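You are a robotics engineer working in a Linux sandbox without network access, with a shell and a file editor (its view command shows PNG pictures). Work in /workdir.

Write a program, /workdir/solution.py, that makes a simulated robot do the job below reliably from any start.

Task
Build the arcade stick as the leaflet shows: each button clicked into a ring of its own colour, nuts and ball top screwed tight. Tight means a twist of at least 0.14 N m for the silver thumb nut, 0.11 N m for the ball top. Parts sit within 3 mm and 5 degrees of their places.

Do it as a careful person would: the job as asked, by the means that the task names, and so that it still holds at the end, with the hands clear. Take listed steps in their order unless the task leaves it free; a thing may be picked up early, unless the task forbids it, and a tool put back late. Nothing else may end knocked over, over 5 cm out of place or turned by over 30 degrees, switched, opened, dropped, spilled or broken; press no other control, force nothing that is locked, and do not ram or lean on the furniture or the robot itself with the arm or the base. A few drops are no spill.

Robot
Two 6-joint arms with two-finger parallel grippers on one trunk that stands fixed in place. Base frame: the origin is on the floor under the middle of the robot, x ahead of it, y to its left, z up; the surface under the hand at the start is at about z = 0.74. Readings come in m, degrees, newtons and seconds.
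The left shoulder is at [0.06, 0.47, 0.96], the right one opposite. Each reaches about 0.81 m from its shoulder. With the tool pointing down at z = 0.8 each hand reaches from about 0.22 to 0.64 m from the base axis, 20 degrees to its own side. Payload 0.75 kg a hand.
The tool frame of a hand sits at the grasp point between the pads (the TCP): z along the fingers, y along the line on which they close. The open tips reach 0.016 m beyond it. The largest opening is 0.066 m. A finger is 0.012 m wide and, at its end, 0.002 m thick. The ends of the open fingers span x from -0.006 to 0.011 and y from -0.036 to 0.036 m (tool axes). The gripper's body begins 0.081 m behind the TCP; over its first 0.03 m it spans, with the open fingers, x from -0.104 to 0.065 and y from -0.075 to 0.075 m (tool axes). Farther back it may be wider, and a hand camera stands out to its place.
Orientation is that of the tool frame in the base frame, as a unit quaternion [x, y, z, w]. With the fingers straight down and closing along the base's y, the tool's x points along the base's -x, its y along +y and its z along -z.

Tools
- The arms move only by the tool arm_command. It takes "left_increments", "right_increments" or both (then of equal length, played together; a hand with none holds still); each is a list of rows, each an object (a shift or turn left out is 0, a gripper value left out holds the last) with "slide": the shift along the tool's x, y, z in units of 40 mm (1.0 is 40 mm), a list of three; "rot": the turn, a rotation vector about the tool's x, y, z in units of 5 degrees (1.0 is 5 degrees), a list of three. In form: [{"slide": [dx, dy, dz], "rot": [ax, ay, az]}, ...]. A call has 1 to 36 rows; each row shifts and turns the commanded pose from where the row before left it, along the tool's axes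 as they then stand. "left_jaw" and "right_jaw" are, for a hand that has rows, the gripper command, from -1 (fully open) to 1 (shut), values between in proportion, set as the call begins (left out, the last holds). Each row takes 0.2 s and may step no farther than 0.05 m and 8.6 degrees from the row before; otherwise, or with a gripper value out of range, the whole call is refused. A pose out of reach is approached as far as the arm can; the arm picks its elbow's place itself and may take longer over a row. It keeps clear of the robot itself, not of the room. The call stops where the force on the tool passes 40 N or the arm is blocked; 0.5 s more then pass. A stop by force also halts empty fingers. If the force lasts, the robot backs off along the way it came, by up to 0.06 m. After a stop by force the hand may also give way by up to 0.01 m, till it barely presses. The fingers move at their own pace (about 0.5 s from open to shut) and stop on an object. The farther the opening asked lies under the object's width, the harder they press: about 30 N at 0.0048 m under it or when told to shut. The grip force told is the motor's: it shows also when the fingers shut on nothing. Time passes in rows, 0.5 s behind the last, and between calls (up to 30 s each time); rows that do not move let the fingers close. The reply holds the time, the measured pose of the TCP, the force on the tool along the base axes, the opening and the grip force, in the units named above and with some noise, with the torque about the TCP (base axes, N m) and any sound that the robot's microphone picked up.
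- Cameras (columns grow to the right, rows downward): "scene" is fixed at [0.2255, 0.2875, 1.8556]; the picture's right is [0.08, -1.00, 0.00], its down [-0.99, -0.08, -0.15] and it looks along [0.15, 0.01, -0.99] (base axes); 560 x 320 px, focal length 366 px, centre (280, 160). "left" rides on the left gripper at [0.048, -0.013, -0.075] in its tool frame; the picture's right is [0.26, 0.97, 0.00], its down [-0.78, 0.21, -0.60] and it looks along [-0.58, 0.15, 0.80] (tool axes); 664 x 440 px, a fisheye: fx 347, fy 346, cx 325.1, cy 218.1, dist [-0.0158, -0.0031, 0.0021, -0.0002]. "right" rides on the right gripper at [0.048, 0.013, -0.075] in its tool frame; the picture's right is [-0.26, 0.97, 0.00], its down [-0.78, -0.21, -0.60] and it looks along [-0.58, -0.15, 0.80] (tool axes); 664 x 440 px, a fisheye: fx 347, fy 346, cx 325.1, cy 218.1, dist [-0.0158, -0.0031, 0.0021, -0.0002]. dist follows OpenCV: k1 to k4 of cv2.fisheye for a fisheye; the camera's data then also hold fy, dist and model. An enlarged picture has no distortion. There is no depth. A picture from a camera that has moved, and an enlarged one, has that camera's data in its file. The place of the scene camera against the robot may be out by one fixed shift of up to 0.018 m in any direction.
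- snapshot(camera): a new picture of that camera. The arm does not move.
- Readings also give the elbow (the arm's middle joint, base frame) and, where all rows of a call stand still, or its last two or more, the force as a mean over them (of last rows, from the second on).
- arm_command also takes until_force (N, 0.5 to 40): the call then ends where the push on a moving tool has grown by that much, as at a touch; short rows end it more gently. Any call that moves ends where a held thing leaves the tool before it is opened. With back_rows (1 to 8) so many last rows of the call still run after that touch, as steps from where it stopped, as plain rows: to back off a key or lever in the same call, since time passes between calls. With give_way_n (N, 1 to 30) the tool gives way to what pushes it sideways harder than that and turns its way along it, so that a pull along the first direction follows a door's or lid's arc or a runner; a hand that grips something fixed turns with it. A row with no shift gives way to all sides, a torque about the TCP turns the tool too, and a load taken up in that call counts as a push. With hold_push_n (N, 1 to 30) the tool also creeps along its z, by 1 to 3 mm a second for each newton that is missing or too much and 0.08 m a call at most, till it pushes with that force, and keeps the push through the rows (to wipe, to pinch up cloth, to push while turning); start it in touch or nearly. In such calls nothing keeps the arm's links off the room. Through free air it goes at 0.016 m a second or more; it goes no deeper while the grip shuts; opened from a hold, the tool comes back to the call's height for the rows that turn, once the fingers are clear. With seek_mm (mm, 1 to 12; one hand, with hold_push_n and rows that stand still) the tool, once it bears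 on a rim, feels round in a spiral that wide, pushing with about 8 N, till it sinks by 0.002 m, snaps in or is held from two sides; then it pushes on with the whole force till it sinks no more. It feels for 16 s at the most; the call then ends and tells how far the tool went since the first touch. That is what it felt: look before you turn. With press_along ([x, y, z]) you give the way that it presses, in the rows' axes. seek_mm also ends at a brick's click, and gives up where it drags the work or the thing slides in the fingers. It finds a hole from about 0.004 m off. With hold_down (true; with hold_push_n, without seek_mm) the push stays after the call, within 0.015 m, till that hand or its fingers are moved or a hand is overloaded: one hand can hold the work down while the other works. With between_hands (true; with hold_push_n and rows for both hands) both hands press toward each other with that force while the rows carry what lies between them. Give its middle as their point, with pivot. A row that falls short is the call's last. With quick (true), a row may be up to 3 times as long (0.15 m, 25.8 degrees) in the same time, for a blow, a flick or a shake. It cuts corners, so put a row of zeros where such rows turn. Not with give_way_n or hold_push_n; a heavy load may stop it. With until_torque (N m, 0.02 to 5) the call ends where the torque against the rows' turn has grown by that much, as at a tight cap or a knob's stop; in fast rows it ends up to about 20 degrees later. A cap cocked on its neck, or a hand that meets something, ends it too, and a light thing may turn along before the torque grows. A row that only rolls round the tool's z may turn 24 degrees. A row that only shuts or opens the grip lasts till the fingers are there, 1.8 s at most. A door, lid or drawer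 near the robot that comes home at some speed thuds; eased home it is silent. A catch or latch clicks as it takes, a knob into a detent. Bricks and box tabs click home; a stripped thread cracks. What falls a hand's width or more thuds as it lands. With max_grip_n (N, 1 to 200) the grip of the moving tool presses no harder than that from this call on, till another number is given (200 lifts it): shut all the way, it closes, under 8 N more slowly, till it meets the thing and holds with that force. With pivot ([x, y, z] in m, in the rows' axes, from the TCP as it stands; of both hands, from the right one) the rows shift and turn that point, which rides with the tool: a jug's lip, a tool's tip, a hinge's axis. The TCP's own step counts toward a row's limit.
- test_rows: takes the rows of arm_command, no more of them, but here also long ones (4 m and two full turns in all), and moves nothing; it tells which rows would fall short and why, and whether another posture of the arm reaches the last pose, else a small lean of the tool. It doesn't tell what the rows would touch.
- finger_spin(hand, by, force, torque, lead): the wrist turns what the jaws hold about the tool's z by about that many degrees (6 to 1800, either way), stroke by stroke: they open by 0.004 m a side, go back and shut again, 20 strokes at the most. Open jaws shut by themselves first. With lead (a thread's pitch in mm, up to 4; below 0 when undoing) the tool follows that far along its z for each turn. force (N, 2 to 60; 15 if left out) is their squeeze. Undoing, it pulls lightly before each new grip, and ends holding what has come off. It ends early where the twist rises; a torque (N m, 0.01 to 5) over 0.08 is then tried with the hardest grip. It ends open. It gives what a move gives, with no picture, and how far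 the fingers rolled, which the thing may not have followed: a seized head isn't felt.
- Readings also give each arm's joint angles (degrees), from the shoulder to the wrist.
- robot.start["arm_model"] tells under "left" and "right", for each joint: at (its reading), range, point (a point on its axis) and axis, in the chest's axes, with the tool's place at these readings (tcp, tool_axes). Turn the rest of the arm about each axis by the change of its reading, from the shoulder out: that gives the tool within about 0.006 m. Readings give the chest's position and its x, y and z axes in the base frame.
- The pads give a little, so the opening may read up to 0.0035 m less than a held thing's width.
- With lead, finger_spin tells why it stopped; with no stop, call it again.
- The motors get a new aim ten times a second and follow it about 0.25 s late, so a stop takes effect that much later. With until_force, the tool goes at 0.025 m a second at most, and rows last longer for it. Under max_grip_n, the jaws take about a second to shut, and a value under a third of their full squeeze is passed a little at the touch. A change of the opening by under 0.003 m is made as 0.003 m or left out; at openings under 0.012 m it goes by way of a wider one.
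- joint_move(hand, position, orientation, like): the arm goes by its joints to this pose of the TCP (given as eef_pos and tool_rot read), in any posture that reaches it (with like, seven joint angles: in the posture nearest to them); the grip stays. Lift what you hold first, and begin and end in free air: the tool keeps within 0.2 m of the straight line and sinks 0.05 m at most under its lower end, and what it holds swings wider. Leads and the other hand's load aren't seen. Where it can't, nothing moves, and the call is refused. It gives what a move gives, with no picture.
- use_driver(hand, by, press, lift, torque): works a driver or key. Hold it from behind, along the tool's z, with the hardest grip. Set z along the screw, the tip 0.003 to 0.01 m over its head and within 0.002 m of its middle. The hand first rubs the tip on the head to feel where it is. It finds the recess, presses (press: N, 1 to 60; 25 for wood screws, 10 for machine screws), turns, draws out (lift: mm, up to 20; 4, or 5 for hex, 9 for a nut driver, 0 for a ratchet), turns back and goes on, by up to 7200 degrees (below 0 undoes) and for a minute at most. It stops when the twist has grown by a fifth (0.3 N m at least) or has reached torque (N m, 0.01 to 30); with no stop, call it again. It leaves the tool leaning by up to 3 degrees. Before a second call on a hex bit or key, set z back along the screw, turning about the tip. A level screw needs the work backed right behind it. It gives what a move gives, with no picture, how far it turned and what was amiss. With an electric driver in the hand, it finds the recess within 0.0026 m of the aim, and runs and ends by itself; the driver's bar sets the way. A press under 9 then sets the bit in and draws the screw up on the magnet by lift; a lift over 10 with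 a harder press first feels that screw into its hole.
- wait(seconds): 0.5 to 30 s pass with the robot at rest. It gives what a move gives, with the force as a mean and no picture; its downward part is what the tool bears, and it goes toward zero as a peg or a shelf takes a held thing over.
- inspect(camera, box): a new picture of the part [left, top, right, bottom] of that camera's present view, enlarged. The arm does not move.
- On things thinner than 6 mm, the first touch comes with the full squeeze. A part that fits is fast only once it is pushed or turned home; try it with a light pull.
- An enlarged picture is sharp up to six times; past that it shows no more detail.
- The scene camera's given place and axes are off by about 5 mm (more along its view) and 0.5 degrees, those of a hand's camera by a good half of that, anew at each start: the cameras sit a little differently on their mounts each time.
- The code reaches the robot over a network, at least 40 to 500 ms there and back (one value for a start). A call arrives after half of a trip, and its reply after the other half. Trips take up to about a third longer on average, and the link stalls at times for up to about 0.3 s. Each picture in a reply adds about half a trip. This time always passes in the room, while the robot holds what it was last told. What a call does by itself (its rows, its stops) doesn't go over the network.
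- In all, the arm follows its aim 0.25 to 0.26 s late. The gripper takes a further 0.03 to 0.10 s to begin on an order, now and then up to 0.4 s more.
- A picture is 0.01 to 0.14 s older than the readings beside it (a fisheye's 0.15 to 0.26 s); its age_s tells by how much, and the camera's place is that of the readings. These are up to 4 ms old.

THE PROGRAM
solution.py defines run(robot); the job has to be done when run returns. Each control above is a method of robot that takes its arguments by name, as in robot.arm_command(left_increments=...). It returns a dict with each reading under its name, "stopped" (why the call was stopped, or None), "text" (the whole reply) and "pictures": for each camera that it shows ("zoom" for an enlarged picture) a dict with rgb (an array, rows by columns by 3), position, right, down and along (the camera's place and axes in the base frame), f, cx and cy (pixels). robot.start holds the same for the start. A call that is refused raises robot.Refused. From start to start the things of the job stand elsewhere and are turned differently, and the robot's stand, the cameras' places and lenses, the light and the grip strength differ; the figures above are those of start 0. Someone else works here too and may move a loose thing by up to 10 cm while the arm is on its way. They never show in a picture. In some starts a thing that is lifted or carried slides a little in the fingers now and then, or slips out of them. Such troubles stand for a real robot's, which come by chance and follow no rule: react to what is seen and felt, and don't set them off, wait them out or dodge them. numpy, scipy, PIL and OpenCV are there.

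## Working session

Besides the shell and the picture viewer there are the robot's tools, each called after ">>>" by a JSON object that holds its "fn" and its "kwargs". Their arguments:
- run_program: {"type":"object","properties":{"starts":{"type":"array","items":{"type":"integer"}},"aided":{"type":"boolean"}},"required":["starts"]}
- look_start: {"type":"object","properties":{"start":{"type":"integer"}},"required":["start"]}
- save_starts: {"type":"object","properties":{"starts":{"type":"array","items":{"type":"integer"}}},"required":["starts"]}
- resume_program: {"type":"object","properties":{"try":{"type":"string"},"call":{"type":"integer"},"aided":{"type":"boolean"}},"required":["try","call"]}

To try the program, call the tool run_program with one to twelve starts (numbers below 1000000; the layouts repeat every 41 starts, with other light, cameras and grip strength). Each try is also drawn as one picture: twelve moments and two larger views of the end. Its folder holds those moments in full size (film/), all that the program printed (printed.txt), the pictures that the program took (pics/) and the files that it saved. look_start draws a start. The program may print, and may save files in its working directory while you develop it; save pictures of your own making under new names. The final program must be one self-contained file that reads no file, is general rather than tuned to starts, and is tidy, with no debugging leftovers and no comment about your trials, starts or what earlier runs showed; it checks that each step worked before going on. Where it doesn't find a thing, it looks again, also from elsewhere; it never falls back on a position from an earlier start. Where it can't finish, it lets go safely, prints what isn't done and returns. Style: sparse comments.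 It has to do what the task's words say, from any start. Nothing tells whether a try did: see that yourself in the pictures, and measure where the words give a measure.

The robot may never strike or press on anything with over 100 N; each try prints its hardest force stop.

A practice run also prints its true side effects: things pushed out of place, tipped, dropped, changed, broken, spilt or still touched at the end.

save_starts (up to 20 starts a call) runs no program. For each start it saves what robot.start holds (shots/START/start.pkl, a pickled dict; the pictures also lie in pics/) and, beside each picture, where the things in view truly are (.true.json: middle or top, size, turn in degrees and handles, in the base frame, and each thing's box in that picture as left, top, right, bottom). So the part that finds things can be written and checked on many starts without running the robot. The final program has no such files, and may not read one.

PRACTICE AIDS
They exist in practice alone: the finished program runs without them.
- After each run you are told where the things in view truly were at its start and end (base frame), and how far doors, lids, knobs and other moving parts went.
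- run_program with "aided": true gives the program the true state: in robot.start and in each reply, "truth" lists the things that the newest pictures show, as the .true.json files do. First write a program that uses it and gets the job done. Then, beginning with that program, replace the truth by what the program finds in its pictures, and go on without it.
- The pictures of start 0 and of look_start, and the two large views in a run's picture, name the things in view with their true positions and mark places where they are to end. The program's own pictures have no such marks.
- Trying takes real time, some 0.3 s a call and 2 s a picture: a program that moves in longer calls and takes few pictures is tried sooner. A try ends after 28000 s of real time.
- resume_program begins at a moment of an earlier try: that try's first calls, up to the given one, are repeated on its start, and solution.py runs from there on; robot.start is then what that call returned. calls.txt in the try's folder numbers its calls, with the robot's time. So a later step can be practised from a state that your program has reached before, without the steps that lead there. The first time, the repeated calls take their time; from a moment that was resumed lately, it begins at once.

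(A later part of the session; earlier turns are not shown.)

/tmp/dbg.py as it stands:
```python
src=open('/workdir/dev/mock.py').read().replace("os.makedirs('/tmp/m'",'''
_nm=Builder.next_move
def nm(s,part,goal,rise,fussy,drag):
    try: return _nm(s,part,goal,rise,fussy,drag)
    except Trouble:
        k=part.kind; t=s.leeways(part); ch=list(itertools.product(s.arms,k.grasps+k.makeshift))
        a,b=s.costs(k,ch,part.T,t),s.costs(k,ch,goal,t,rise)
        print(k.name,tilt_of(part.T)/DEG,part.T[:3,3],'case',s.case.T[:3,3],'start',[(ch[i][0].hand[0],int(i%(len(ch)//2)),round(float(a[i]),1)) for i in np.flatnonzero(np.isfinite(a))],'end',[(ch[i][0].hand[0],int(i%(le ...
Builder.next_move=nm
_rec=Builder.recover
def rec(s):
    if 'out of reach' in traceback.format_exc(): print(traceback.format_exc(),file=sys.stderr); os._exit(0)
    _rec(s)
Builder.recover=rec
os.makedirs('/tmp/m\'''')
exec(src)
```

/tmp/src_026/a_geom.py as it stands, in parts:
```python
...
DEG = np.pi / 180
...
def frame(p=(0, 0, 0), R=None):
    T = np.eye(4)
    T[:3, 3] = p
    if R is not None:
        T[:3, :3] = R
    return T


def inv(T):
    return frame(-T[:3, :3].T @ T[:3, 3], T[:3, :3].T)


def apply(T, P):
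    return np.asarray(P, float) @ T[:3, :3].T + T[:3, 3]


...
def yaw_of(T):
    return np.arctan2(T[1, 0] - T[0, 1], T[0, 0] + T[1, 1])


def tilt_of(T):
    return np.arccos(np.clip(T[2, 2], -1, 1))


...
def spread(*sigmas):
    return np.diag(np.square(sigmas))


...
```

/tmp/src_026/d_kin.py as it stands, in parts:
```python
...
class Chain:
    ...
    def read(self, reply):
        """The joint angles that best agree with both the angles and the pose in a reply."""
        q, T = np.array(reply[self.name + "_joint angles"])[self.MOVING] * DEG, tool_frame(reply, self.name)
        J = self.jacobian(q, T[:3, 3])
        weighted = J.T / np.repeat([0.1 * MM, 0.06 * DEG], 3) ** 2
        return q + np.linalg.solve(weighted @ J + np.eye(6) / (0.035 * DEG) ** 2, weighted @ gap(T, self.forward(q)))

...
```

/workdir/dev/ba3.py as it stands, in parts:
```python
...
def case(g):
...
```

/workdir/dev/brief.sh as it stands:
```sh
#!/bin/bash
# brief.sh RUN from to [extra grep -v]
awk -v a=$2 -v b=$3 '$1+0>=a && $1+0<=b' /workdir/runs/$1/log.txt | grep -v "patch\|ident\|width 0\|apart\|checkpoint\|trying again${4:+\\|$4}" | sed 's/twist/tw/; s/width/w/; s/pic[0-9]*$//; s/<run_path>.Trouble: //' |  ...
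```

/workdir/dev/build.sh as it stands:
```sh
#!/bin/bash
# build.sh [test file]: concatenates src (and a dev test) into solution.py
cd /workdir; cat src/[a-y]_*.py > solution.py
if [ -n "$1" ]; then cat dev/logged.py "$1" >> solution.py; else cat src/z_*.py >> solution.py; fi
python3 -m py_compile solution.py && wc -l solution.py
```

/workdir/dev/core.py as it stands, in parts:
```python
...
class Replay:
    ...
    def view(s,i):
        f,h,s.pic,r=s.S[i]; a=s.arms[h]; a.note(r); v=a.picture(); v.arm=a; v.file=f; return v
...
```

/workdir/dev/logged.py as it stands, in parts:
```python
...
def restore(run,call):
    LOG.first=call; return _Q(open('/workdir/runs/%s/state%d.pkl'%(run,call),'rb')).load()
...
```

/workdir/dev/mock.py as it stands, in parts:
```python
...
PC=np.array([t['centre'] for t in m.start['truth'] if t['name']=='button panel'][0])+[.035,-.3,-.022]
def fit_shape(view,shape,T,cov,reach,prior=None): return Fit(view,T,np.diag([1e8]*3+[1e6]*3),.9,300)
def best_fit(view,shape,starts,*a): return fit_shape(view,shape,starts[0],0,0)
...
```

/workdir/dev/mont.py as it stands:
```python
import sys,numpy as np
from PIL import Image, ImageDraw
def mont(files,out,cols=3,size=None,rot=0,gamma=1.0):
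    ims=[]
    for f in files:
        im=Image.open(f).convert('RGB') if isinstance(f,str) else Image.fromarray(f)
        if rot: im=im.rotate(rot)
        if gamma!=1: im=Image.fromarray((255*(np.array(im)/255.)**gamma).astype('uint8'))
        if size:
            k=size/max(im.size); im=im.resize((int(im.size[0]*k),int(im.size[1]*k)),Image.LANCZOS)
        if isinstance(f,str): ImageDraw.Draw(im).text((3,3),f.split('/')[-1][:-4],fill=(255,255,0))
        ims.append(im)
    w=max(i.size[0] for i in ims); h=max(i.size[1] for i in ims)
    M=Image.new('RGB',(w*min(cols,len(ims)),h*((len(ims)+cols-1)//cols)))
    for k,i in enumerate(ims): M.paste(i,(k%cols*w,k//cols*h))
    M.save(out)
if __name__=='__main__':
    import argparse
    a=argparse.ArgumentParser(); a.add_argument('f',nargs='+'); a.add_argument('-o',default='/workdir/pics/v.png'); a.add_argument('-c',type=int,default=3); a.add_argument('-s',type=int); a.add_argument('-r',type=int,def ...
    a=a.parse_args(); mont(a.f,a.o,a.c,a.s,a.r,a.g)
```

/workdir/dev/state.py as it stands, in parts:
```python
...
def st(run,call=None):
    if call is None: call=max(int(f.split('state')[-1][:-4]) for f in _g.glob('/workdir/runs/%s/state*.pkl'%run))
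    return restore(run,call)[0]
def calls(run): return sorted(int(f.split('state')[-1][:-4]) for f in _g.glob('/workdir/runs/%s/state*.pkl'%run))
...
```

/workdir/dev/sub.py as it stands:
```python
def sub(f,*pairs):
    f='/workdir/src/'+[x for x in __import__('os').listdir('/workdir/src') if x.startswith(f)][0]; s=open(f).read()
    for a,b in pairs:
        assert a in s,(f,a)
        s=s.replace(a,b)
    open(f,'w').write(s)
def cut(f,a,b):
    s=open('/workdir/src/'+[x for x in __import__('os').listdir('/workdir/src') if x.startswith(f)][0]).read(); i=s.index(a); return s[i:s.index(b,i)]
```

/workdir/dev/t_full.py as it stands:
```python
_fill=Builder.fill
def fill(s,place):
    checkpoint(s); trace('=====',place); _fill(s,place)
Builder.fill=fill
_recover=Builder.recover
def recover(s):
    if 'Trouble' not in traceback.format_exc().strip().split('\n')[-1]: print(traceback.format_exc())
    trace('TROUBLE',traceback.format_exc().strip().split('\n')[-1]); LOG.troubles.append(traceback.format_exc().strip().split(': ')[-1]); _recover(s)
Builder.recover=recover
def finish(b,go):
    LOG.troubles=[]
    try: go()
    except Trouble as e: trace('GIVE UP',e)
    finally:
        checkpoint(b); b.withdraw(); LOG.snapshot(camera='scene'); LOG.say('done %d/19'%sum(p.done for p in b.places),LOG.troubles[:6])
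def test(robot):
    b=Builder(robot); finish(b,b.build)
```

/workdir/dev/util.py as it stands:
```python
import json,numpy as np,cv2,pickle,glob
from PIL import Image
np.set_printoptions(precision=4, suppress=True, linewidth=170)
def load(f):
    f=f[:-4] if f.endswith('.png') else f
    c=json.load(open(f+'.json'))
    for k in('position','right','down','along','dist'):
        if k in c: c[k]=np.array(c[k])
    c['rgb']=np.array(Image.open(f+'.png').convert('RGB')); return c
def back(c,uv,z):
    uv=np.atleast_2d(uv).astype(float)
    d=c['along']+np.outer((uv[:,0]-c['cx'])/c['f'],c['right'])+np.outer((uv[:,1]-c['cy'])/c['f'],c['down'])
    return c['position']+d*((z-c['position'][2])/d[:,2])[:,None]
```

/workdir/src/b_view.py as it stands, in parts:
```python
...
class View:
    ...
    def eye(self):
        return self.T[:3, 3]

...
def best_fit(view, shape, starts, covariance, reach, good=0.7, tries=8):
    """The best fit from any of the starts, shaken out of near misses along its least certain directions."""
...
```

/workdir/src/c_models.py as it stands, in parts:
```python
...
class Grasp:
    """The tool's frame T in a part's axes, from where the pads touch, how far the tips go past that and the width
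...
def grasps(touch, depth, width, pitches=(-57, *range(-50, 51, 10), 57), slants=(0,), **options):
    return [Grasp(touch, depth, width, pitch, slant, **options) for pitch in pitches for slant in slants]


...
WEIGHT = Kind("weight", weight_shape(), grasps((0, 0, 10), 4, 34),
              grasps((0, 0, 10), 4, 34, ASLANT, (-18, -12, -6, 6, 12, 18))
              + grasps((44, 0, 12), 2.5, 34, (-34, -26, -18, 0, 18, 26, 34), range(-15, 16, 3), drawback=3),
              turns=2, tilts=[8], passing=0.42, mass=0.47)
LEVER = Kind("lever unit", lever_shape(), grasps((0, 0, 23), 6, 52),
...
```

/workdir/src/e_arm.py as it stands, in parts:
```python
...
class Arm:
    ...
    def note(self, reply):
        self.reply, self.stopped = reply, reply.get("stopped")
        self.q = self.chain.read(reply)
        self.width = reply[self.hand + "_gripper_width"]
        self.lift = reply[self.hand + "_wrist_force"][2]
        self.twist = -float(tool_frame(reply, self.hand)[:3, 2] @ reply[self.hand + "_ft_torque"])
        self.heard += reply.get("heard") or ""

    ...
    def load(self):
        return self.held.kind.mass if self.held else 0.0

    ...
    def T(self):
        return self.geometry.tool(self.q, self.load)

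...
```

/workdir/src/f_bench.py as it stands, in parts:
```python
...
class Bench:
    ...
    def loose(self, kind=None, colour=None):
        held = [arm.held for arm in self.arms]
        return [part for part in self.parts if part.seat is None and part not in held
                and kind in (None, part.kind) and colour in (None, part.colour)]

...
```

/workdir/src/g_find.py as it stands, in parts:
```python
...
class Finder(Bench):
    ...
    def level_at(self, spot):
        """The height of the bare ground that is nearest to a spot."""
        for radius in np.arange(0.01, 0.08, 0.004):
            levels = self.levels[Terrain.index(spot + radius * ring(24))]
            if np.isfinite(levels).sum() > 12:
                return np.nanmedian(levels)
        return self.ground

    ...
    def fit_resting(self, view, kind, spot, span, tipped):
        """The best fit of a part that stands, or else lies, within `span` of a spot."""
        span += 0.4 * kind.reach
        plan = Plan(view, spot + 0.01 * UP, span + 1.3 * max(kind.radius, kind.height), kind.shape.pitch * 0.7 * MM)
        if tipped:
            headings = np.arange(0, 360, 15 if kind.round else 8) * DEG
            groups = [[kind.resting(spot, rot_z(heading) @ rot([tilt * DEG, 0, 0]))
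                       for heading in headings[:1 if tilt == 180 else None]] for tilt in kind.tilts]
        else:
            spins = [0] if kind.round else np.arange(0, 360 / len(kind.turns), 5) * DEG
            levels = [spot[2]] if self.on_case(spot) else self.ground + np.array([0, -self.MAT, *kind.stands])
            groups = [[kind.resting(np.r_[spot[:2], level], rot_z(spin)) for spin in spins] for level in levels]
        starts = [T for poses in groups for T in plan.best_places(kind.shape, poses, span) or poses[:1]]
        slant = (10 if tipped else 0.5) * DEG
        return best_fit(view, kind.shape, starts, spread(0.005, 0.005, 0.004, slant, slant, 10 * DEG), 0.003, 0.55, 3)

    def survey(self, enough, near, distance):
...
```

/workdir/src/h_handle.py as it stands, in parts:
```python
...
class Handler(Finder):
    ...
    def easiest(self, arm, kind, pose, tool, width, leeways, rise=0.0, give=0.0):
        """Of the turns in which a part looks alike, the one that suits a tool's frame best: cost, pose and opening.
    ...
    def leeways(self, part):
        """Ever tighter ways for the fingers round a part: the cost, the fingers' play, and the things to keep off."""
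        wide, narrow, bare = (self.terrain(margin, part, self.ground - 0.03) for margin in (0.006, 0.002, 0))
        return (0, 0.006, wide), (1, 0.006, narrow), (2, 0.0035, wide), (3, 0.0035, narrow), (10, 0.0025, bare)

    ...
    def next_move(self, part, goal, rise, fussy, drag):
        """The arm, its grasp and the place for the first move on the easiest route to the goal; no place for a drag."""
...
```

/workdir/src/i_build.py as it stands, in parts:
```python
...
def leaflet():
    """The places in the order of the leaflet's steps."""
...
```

```bash
cd /workdir; sed -i 's/Fit(view,T/Fit(T/g' dev/mock.py; dev/build.sh dev/t_full.py; (timeout 400 python3 /tmp/dbg.py 14 | tail -3 | cut -c1-250) & (timeout 400 python3 /tmp/dbg.py 18 | tail -3 | cut -c1-250) ; wait;  (timeout 400 python3 /tmp/dbg.py 5 | tail -3 | cut -c1-250) & (timeout 400 python3 /tmp/dbg.py 13 | tail -3 | cut -c1-250) ; wait
```

```text
2342 solution.py
done 19/19 []
real 44 s, sim 1259 s
done 19/19 []
real 50 s, sim 1335 s
done 19/19 []
real 42 s, sim 1333 sboard 0.0 [0.7577 0.5266 0.7391] case [0.4397 0.2776 0.7494] start [] end [('l', 2, 13.4), ('l', 3, 3.6), ('l', 4, 1.7), ('l', 5, 0.9), ('l', 6, 0.0), ('l', 7, 0.9), ('l', 8, 1.7), ('l', 9, 3.6)] 48
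```

```bash
cd /workdir; cat > /tmp/a.py <<'E'
exec(open('/workdir/dev/state.py').read())
for run,call in (('026_start18',None),('026_start14',805),('026_start18',106),('026_start5',None)):
    b=st(run,call); b.failed_grasps=[]; b.review=lambda p:None
    for a in b.arms: a.held=None
    pl=next(p for p in b.places if not p.done); print(run,calls(run)[-1],pl)
    for part in b.loose(pl.kind):
        t=time.time()
        try: b.next_move(part,b.case.T@pl.stop,pl.rise,3 if pl.torque else 1,pl.kind is WEIGHT)
        except Trouble as e: print(e)
        print('   %.1f s'%(time.time()-t))
E
python3 /tmp/a.py | cut -c1-160
```

```text
026_start18 1332 the washer at (0, 78) mm in the case
   0    0s route washer left [  0. -30.   0.] [0.527 0.001 0.746] [0.55  0.533 0.746] relay 49 24
   3.2 s
026_start14 988 the nut at (66, -116) mm in the case
   0    0s route nut right [  0. -75.   0.] [ 0.253 -0.058  0.751] [ 0.373 -0.345  0.747] relay 105 15.3
   6.0 s
026_start18 1332 the weight at (-33, -40) mm in the case
the weight cannot be brought to its place
   0.1 s
026_start5 165 the board at (34, -40) mm in the case
   0    0s route board left [-32.  15.  -4.] [0.756 0.533 0.74 ] [0.375 0.078 0.747] relay 49 12.88
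   0.4 s
```

```bash
cd /workdir; cat > /tmp/a.py <<'E'
exec(open('/workdir/dev/state.py').read())
b=st('026_start18',106); b.failed_grasps=[]; part=b.loose(WEIGHT)[0]; print(part.T[:3,3].round(4),yaw_of(part.T)/DEG,b.case.T[:3,3].round(4),yaw_of(b.case.T)/DEG)
a=b.arms[0]
for dx in (-.003,0,.002):
  part.T[0,3]+=dx; lw=b.leeways(part)
  for touch,depth in (((0,0,10),4),((0,0,12),2.5),((44,0,12),2.5)):
    out=[]
    for p in range(-40,41,5):
        for s in range(-30,31,2):
            g=Grasp(touch,depth,34,p,s); c=b.easiest(a,WEIGHT,part.T,g.T,g.width,lw)[0]
            if np.isfinite(c): out.append((round(float(c),1),p,s))
    print(dx,touch,len(out),sorted(out)[:6])
  part.T[0,3]-=dx
E
python3 /tmp/a.py | cut -c1-190; tail -5 /tmp/m5/log.txt | cut -c1-150; grep -n "easel" dev/mock.py | cut -c1-200
```

```text
[0.6082 0.2555 0.7396] 96.19019647290975 [0.4904 0.2787 0.7485] -0.11291290836516507
-0.003 (0, 0, 10) 0 []
-0.003 (0, 0, 12) 0 []
-0.003 (44, 0, 12) 0 []
0 (0, 0, 10) 0 []
0 (0, 0, 12) 0 []
0 (44, 0, 12) 0 []
0.002 (0, 0, 10) 0 []
0.002 (0, 0, 12) 2 [(14.9, 5, 4), (15.2, 10, 6)]
0.002 (44, 0, 12) 0 []
  37   40s sight right span 4 0.90/300 [0. 0. 0. 0. 0. 0.] pic37
  40   46s easel sides 18 0.90/300 [0. 0. 0. 0. 0. 0.] pic40
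  42   48s easel sides 13 0.90/300 [0. 0. 0. 0. 0. 0.] pic42
  44   50s easel sides 23 0.90/300 [0. 0. 0. 0. 0. 0.] pic44
  44   50s ===== the board at (34, -40) mm in the case
```

```bash
cd /workdir; cat > /tmp/a.py <<'E'
exec(open('/workdir/dev/state.py').read())
b=st('026_start18',106); b.failed_grasps=[]; part=b.loose(WEIGHT)[0]
a=b.arms[0]; print('level',b.level_at(part.middle),b.ground)
for p3 in ((.61,.254,.7465),(.608,.254,.7465),(.612,.20,.7465)):
  part.T[:3,3]=p3; lw=b.leeways(part)
  for touch,depth in (((0,0,10),4),((0,0,12),2.5),((44,0,12),2.5)):
    out=[]
    for p in range(-40,41,5):
        for s in range(-30,31,2):
            g=Grasp(touch,depth,34,p,s); c=b.easiest(a,WEIGHT,part.T,g.T,g.width,lw)[0]
            if np.isfinite(c): out.append((round(float(c),1),p,s))
    print(p3,touch,len(out),sorted(out)[:6])
import glob,json
for r in sorted(glob.glob('runs/026_*')):
    b=st(r[5:],calls(r[5:])[0]); w=b.loose(WEIGHT)[0]; S=pickle.load(open(r+'/log.pkl','rb'))
    t=next(t for n,k,x,p in S for t in x.get('truth',[]) if 'weight' in t['name'])
    print(r[9:],'z-ground %.1f'%((w.T[2,3]-b.ground)*1e3),'level %.1f'%((b.level_at(w.middle)-b.ground)*1e3),'rel',apply(inv(b.case.T),w.T[:3,3])[:2].round(3),'true z',t['centre'][2],'tilt',t['tilt'], 'fit tilt %.1f'%(tilt_of(w.T)/DEG))
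E
python3 /tmp/a.py | cut -c1-190
```

```text
level 0.74646986 0.7464698284367901
(0.61, 0.254, 0.7465) (0, 0, 10) 5 [(14.4, -15, -6), (14.8, 15, 6), (14.9, 5, 4), (15.2, 10, 6), (15.6, 15, 8)]
(0.61, 0.254, 0.7465) (0, 0, 12) 11 [(7.9, 5, 4), (14.1, -20, -6), (14.4, -15, -6), (14.8, -20, -8), (14.8, 15, 6), (15.2, -25, -10)]
(0.61, 0.254, 0.7465) (44, 0, 12) 14 [(14.2, -10, 2), (14.4, 10, 8), (14.5, 0, 6), (14.8, -10, 0), (14.8, 5, 8), (14.9, 15, 10)]
(0.608, 0.254, 0.7465) (0, 0, 10) 2 [(15.3, -20, -10), (15.8, 20, 10)]
(0.608, 0.254, 0.7465) (0, 0, 12) 6 [(14.3, -5, -4), (14.5, 0, 2), (14.7, 5, 4), (15.3, -20, -10), (15.8, 20, 10), (16.2, 25, 12)]
(0.608, 0.254, 0.7465) (44, 0, 12) 4 [(14.6, -10, 0), (14.8, -15, -2), (15.5, 15, 12), (16.0, 20, 14)]
(0.612, 0.2, 0.7465) (0, 0, 10) 0 []
(0.612, 0.2, 0.7465) (0, 0, 12) 2 [(15.1, -15, -2), (15.6, 15, 2)]
(0.612, 0.2, 0.7465) (44, 0, 12) 1 [(15.1, 5, 4)]
start1 z-ground 2.2 level 0.0 rel [ 0.151 -0.107] true z 0.756 tilt 0 fit tilt 0.1
start11 z-ground -6.1 level -0.0 rel [0.155 0.074] true z 0.756 tilt 0 fit tilt 0.0
start12 z-ground -6.3 level -0.0 rel [0.156 0.031] true z 0.756 tilt 0 fit tilt 0.7
start13 z-ground 2.9 level 0.0 rel [0.136 0.055] true z 0.756 tilt 0 fit tilt 0.5
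start14 z-ground -3.5 level 0.0 rel [0.149 0.108] true z 0.756 tilt 0 fit tilt 1.2
start18 z-ground -6.9 level 0.0 rel [ 0.118 -0.023] true z 0.756 tilt 0 fit tilt 0.0
start2 z-ground -2.0 level 0.0 rel [0.17  0.031] true z 0.756 tilt 0 fit tilt 1.4
start3 z-ground -5.7 level -0.0 rel [0.165 0.036] true z 0.756 tilt 0 fit tilt 0.6
start5 z-ground 3.8 level -0.0 rel [0.149 0.079] true z 0.756 tilt 0 fit tilt 0.2
start8 z-ground 3.0 level -0.0 rel [ 0.154 -0.041] true z 0.756 tilt 0 fit tilt 0.2
```

```bash
cd /workdir; python3 - <<'E'
exec(open('/workdir/dev/sub.py').read())
sub('c_',("""              + grasps((44, 0, 12), 2.5, 34, (-34, -26, -18, 0, 18, 26, 34), range(-15, 16, 3), drawback=3),
""","""              + [grasp for x in (0, 44)
                 for grasp in grasps((x, 0, 12), 2.5, 34, range(-45, 46, 5), range(-18, 19, 2), drawback=3)],
"""))
sub('g_',("""        return best_fit(view, kind.shape, starts, spread(0.005, 0.005, 0.004, slant, slant, 10 * DEG), 0.003, 0.55, 3)
""","""        fit = best_fit(view, kind.shape, starts, spread(0.005, 0.005, 0.004, slant, slant, 10 * DEG), 0.003, 0.55, 3)
        if kind is WEIGHT and not tipped:
            # Its rounded edges tell its distance less well than the ground does.
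            ray = fit.T[:3, 3] - view.eye
            fit.T = frame(view.eye + ray * (spot[2] - view.eye[2]) / ray[2], fit.T[:3, :3])
        return fit
"""))
E
cat > dev/t_res.py <<'E'
exec(open('/workdir/dev/t_full.py').read())
def test(robot):
    import json
    jobs=json.load(open('/workdir/dev/resume.json')); t=robot.start['time']
    def when(j):
        L=pickle.load(open('/workdir/runs/%s/log.pkl'%j[0],'rb')); return [r['time'] for n,k,r,p in L[:j[1]] if 'time' in r][-1]
    job=min(jobs,key=lambda j:abs(when(j)-t)); b=restore(job[0],job[1])[0]
    b.failed_grasps=[]; b.mishaps=(Trouble,robot.Refused,ValueError,IndexError,cv2.error)
    for p,n in zip(b.places,leaflet()):
        for k in ('entry','rise','catch','home','free'): setattr(p,k,getattr(n,k))
    for a in b.arms:
        if a.hand+'_eef_pos' in robot.start: a.note(robot.start)
    def go():
        for p in [p for p in b.places if not p.done][:job[2]]: b.fill(p)
    finish(b,go)
E
echo '[["026_start18",1332,9]]' > dev/resume.json; dev/build.sh dev/t_res.py; tail -3 runs/026_start18/calls.txt | cut -c1-100; sed -n 1332p runs/026_start18/calls.txt | cut -c1-80; grep -a checkpoint runs/026_start18/log.txt | tail -1
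```

```text
2346 solution.py
1332 1875.7 s inspect
1333 1878.4 s arm_command
1334 1878.6 s snapshot
1332 1875.7 s inspect
1332 1875s checkpoint 1332
```

>>> {"fn": "resume_program", "kwargs": {"try": "026_start18", "call": 1332, "aided": true}}

```text
start 18: the program ran to its end; ended at 2263 s after 284 calls; force stops 0; side effects: none; picture: runs/027_start18/film.png
truly, at the start (base frame, m): steel weight middle [0.609, 0.252, 0.756], turned 96.0 degrees; encoder board middle [0.67, 0.472, 0.755], turned 111.0 degrees; lever unit middle [0.581, 0.563, 0.794], turned -169.0 degrees; button panel middle [0.455, 0.578, 0.772], turned -90.0 degrees; dust washer middle [0.62, 0.078, 0.761], turned 90.0 degrees; shaft sleeve middle [0.502, -0.103, 0.762], turned -175.0 degrees; silver thumb nut middle [0.579, -0.173, 0.75], turned -6.0 degrees; silver thumb nut middle [0.556, 0.071, 0.755], turned -146.0 degrees; silver thumb nut middle [0.458, -0.15, 0.755], turned 163.0 degrees; silver thumb nut middle [0.403, -0.125, 0.755], turned 96.0 degrees; red arcade button middle [0.465, 0.023, 0.763], turned 90.0 degrees; red arcade button middle [0.566, -0.045, 0.763], turned 100.0 degrees; yellow arcade button middle [0.395, 0.088, 0.763], turned 90.0 degrees; yellow arcade button middle [0.353, -0.028, 0.763], turned 112.0 degrees; green arcade button middle [0.352, -0.108, 0.763], turned 20.0 degrees; green arcade button middle [0.373, 0.141, 0.763], turned -90.0 degrees
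truly, at the end (base frame, m): button panel middle [0.484, 0.28, 0.802], turned -91.0 degrees; dust washer middle [0.484, 0.359, 0.805], turned 106.0 degrees; shaft sleeve middle [0.483, 0.359, 0.821], turned -103.0 degrees; silver thumb nut middle [0.548, 0.165, 0.811], turned -5.0 degrees; silver thumb nut middle [0.418, 0.398, 0.811], turned -130.0 degrees; silver thumb nut middle [0.416, 0.166, 0.811], turned 177.0 degrees; silver thumb nut middle [0.55, 0.397, 0.811], turned 178.0 degrees; red arcade button middle [0.499, 0.296, 0.799], turned 149.0 degrees; red arcade button middle [0.457, 0.297, 0.799], turned 144.0 degrees; yellow arcade button middle [0.508, 0.258, 0.799], turned 90.0 degrees; yellow arcade button middle [0.466, 0.258, 0.799], turned 66.0 degrees; green arcade button middle [0.466, 0.22, 0.799], turned 33.0 degrees; green arcade button middle [0.508, 0.22, 0.799], turned -136.0 degrees; blue arcade button middle [0.46, 0.183, 0.799], turned 75.0 degrees; blue arcade button middle [0.502, 0.182, 0.799], turned 88.0 degrees; ball top middle [0.484, 0.359, 0.854], turned -89.0 degrees
done 19/19 []
real 657 s, sim 2263 s
```

```bash
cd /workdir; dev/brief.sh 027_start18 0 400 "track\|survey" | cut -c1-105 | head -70
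```

```text
0  ===== the washer at (0, 78) mm in the case
0  route washer left [ 0. -30. 0.] [0.527 0.001 0.746] [0.55 0.533 0.746] relay 49 24
2  measure washer 0.78/282 [ 0.4 0.2 0.2 0.1 -0.2 -0. ]
12  grasp [-1. 0.2 0.9 0.1 0.2 -0.2] opening 0.052 lift 6
18  grip washer 0.72/244 [ 0.3 -0.3 -0.9 -0.1 0.1 0. ]
20  grip washer 0.72/244 [-0. -0. -0. -0. 0. 0.]
26  route washer left [0. 0. 0.] [0.549 0.534 0.746] [0.484 0.359 0.808] 6
28  measure washer 0.78/278 [-1.1 -0.3 -0.2 0. 0. 0. ]
35  grasp [-0.1 0.3 -0.1 0.1 0.1 -0.1] opening 0.052 lift 7.5
41  grip washer 0.57/232 [ 0.5 0.2 -1.2 -0. -0.3 0. ]
43  grip washer 0.58/234 [ 0.2 0. -0.5 -0.1 -0.7 0. ]
44  grip washer 0.59/234 [ 0. 0. -0. -0. -0.1 0. ]
46  grip washer 0.58/233 [-0. -0. 0. 0.1 0. 0. ]
49  tap [-0. -0.] [0.0073 0.7778]
    6 sinks -> [ 1.8 -0.4 24.9 -0.1 -0.4 -0.1] 9.9
59  tap [-0. -0.] [-0.6039 0.3445]
    7 sinks -> [ 0.9  0.  -5.3  0.   0.1 -0.2] 1
71  measure washer 0.79/248 [-0.8 0.3 -0.4 0.1 -0.1 0. ]
71  ===== the sleeve at (0, 78) mm in the case
71  route sleeve right [0. 0. 0.] [ 0.49 -0.1 0.746] [0.318 0.005 0.738] relay 49 3.013
74  measure sleeve 0.83/332 [-1.7 -0.5 1.1 -0.1 0.4 0. ]
81  grasp [ 0.2 -0.7 0.6 -0.2 -0.5 -0.1] opening 0.0268 lift -0.8
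84  grip sleeve 0.50/224 [ 1.6 0.9 -0.8 0.6 0.5 0. ]
86  grip sleeve 0.45/224 [-0. -0.3 0.1 -0.7 -0. 0. ]
92  route sleeve left [0. 0. 0.] [0.318 0.005 0.738] [0.484 0.359 0.805] 5.744e-09
95  measure sleeve 0.92/332 [ 1.6 -0.6 0. 0.1 -0. 0. ]
102  grasp [-0.1 -0.3 -1.7 -0.4 -0. -0.2] opening 0.0268 lift -1.6
105  grip sleeve 0.60/264 [ 1. -1.3 1. -0. -0.2 0. ]
107  grip sleeve 0.58/267 [-0. -0.2 -0.3 -0.4 0.7 -0. ]
108  grip sleeve 0.59/267 [-0. -0. 0. -0.1 0. 0. ]
110  grip sleeve 0.60/267 [-0. -0. 0. -0. 0. -0.]
112  tap [-0. -0.] [-0.7946 0.1311]
    10 sinks -> [ 1.5 -0.2 -1.5 -0.1 -0.1 -0.1] 12.1
127  measure sleeve 0.91/301 [-0.6 0.5 -0.3 0.1 -0. -0. ]
127  ===== the ball top at (0, 78) mm in the case
127  route ball top right [0. 0. 0.] [ 0.411 -0.036 0.75 ] [0.358 0.017 0.746] relay 49 3
130  measure ball top 0.82/134 [-12.2 3.3 -1.1 -0. -0. -0. ]
134  grasp [ 0.3 0.3 -0.5 0.3 0.1 0.1] opening 0.0462 lift 0.4
137  grip ball top 0.71/124 [ 0.5 0.5 -3. -0.6 0.7 -0. ]
139  grip ball top 0.64/124 [-0. -0.1 0.1 0.1 -0.1 -0. ]
146  route ball top left [0. 0. 0.] [0.357 0.016 0.746] [0.484 0.359 0.842] 3.606e-07
149  measure ball top 0.87/134 [ 0.8 0.7 1. -0. 0. -0. ]
155  grasp [ 0.1 0.3 -1.2 0.4 0.4 0.1] opening 0.0462 lift -1.4
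158  grip ball top 0.57/122 [ 0.4 -0.8 -1.9 1.1 0.6 0. ]
160  grip ball top 0.63/121 [-0.8 0.1 1.2 0.1 -0.9 0. ]
162  grip ball top 0.64/121 [ 0. -0. -0. 0. 0.1 -0. ]
164  grip ball top 0.62/121 [ 0. -0. -0. 0. 0. -0.]
165  tap [-0. -0.] [0.2547 0.211 ]
    3 sinks -> [ 1.7  0.   1.7 -0.   0.8  0.1] 8.8
173  tap [-0.3 -0.3] [-0.5669 -0.2548]
    5 sinks -> [-0.6  0.  -0.7 -0.3 -0.2  0.1] 18.2
    1 turns -> 158 tw 0.019 lag 0.38 drift 0.8 z 22.0 w 32.5 lift 12.8
184  measure ball top 0.87/134 [ 0.3 0.9 -0.4 -0. 0. -0. ]
    53 turns -> 2169 tw 0.351 lag 2.28 drift 0.4 z 16.2 w 32.5 lift 7.1
282  measure ball top 0.70/134 [-1.4 -0.1 0.1 0. -0. -0. ]
```

```bash
cd /workdir; dev/build.sh dev/t_full.py; cp -r src /tmp/src_028; du -sh runs | cut -f1; df -h /workdir | tail -1
```

```text
2348 solution.py
5.0G
/dev/vda        252G  6.5G   75G   8% /
```

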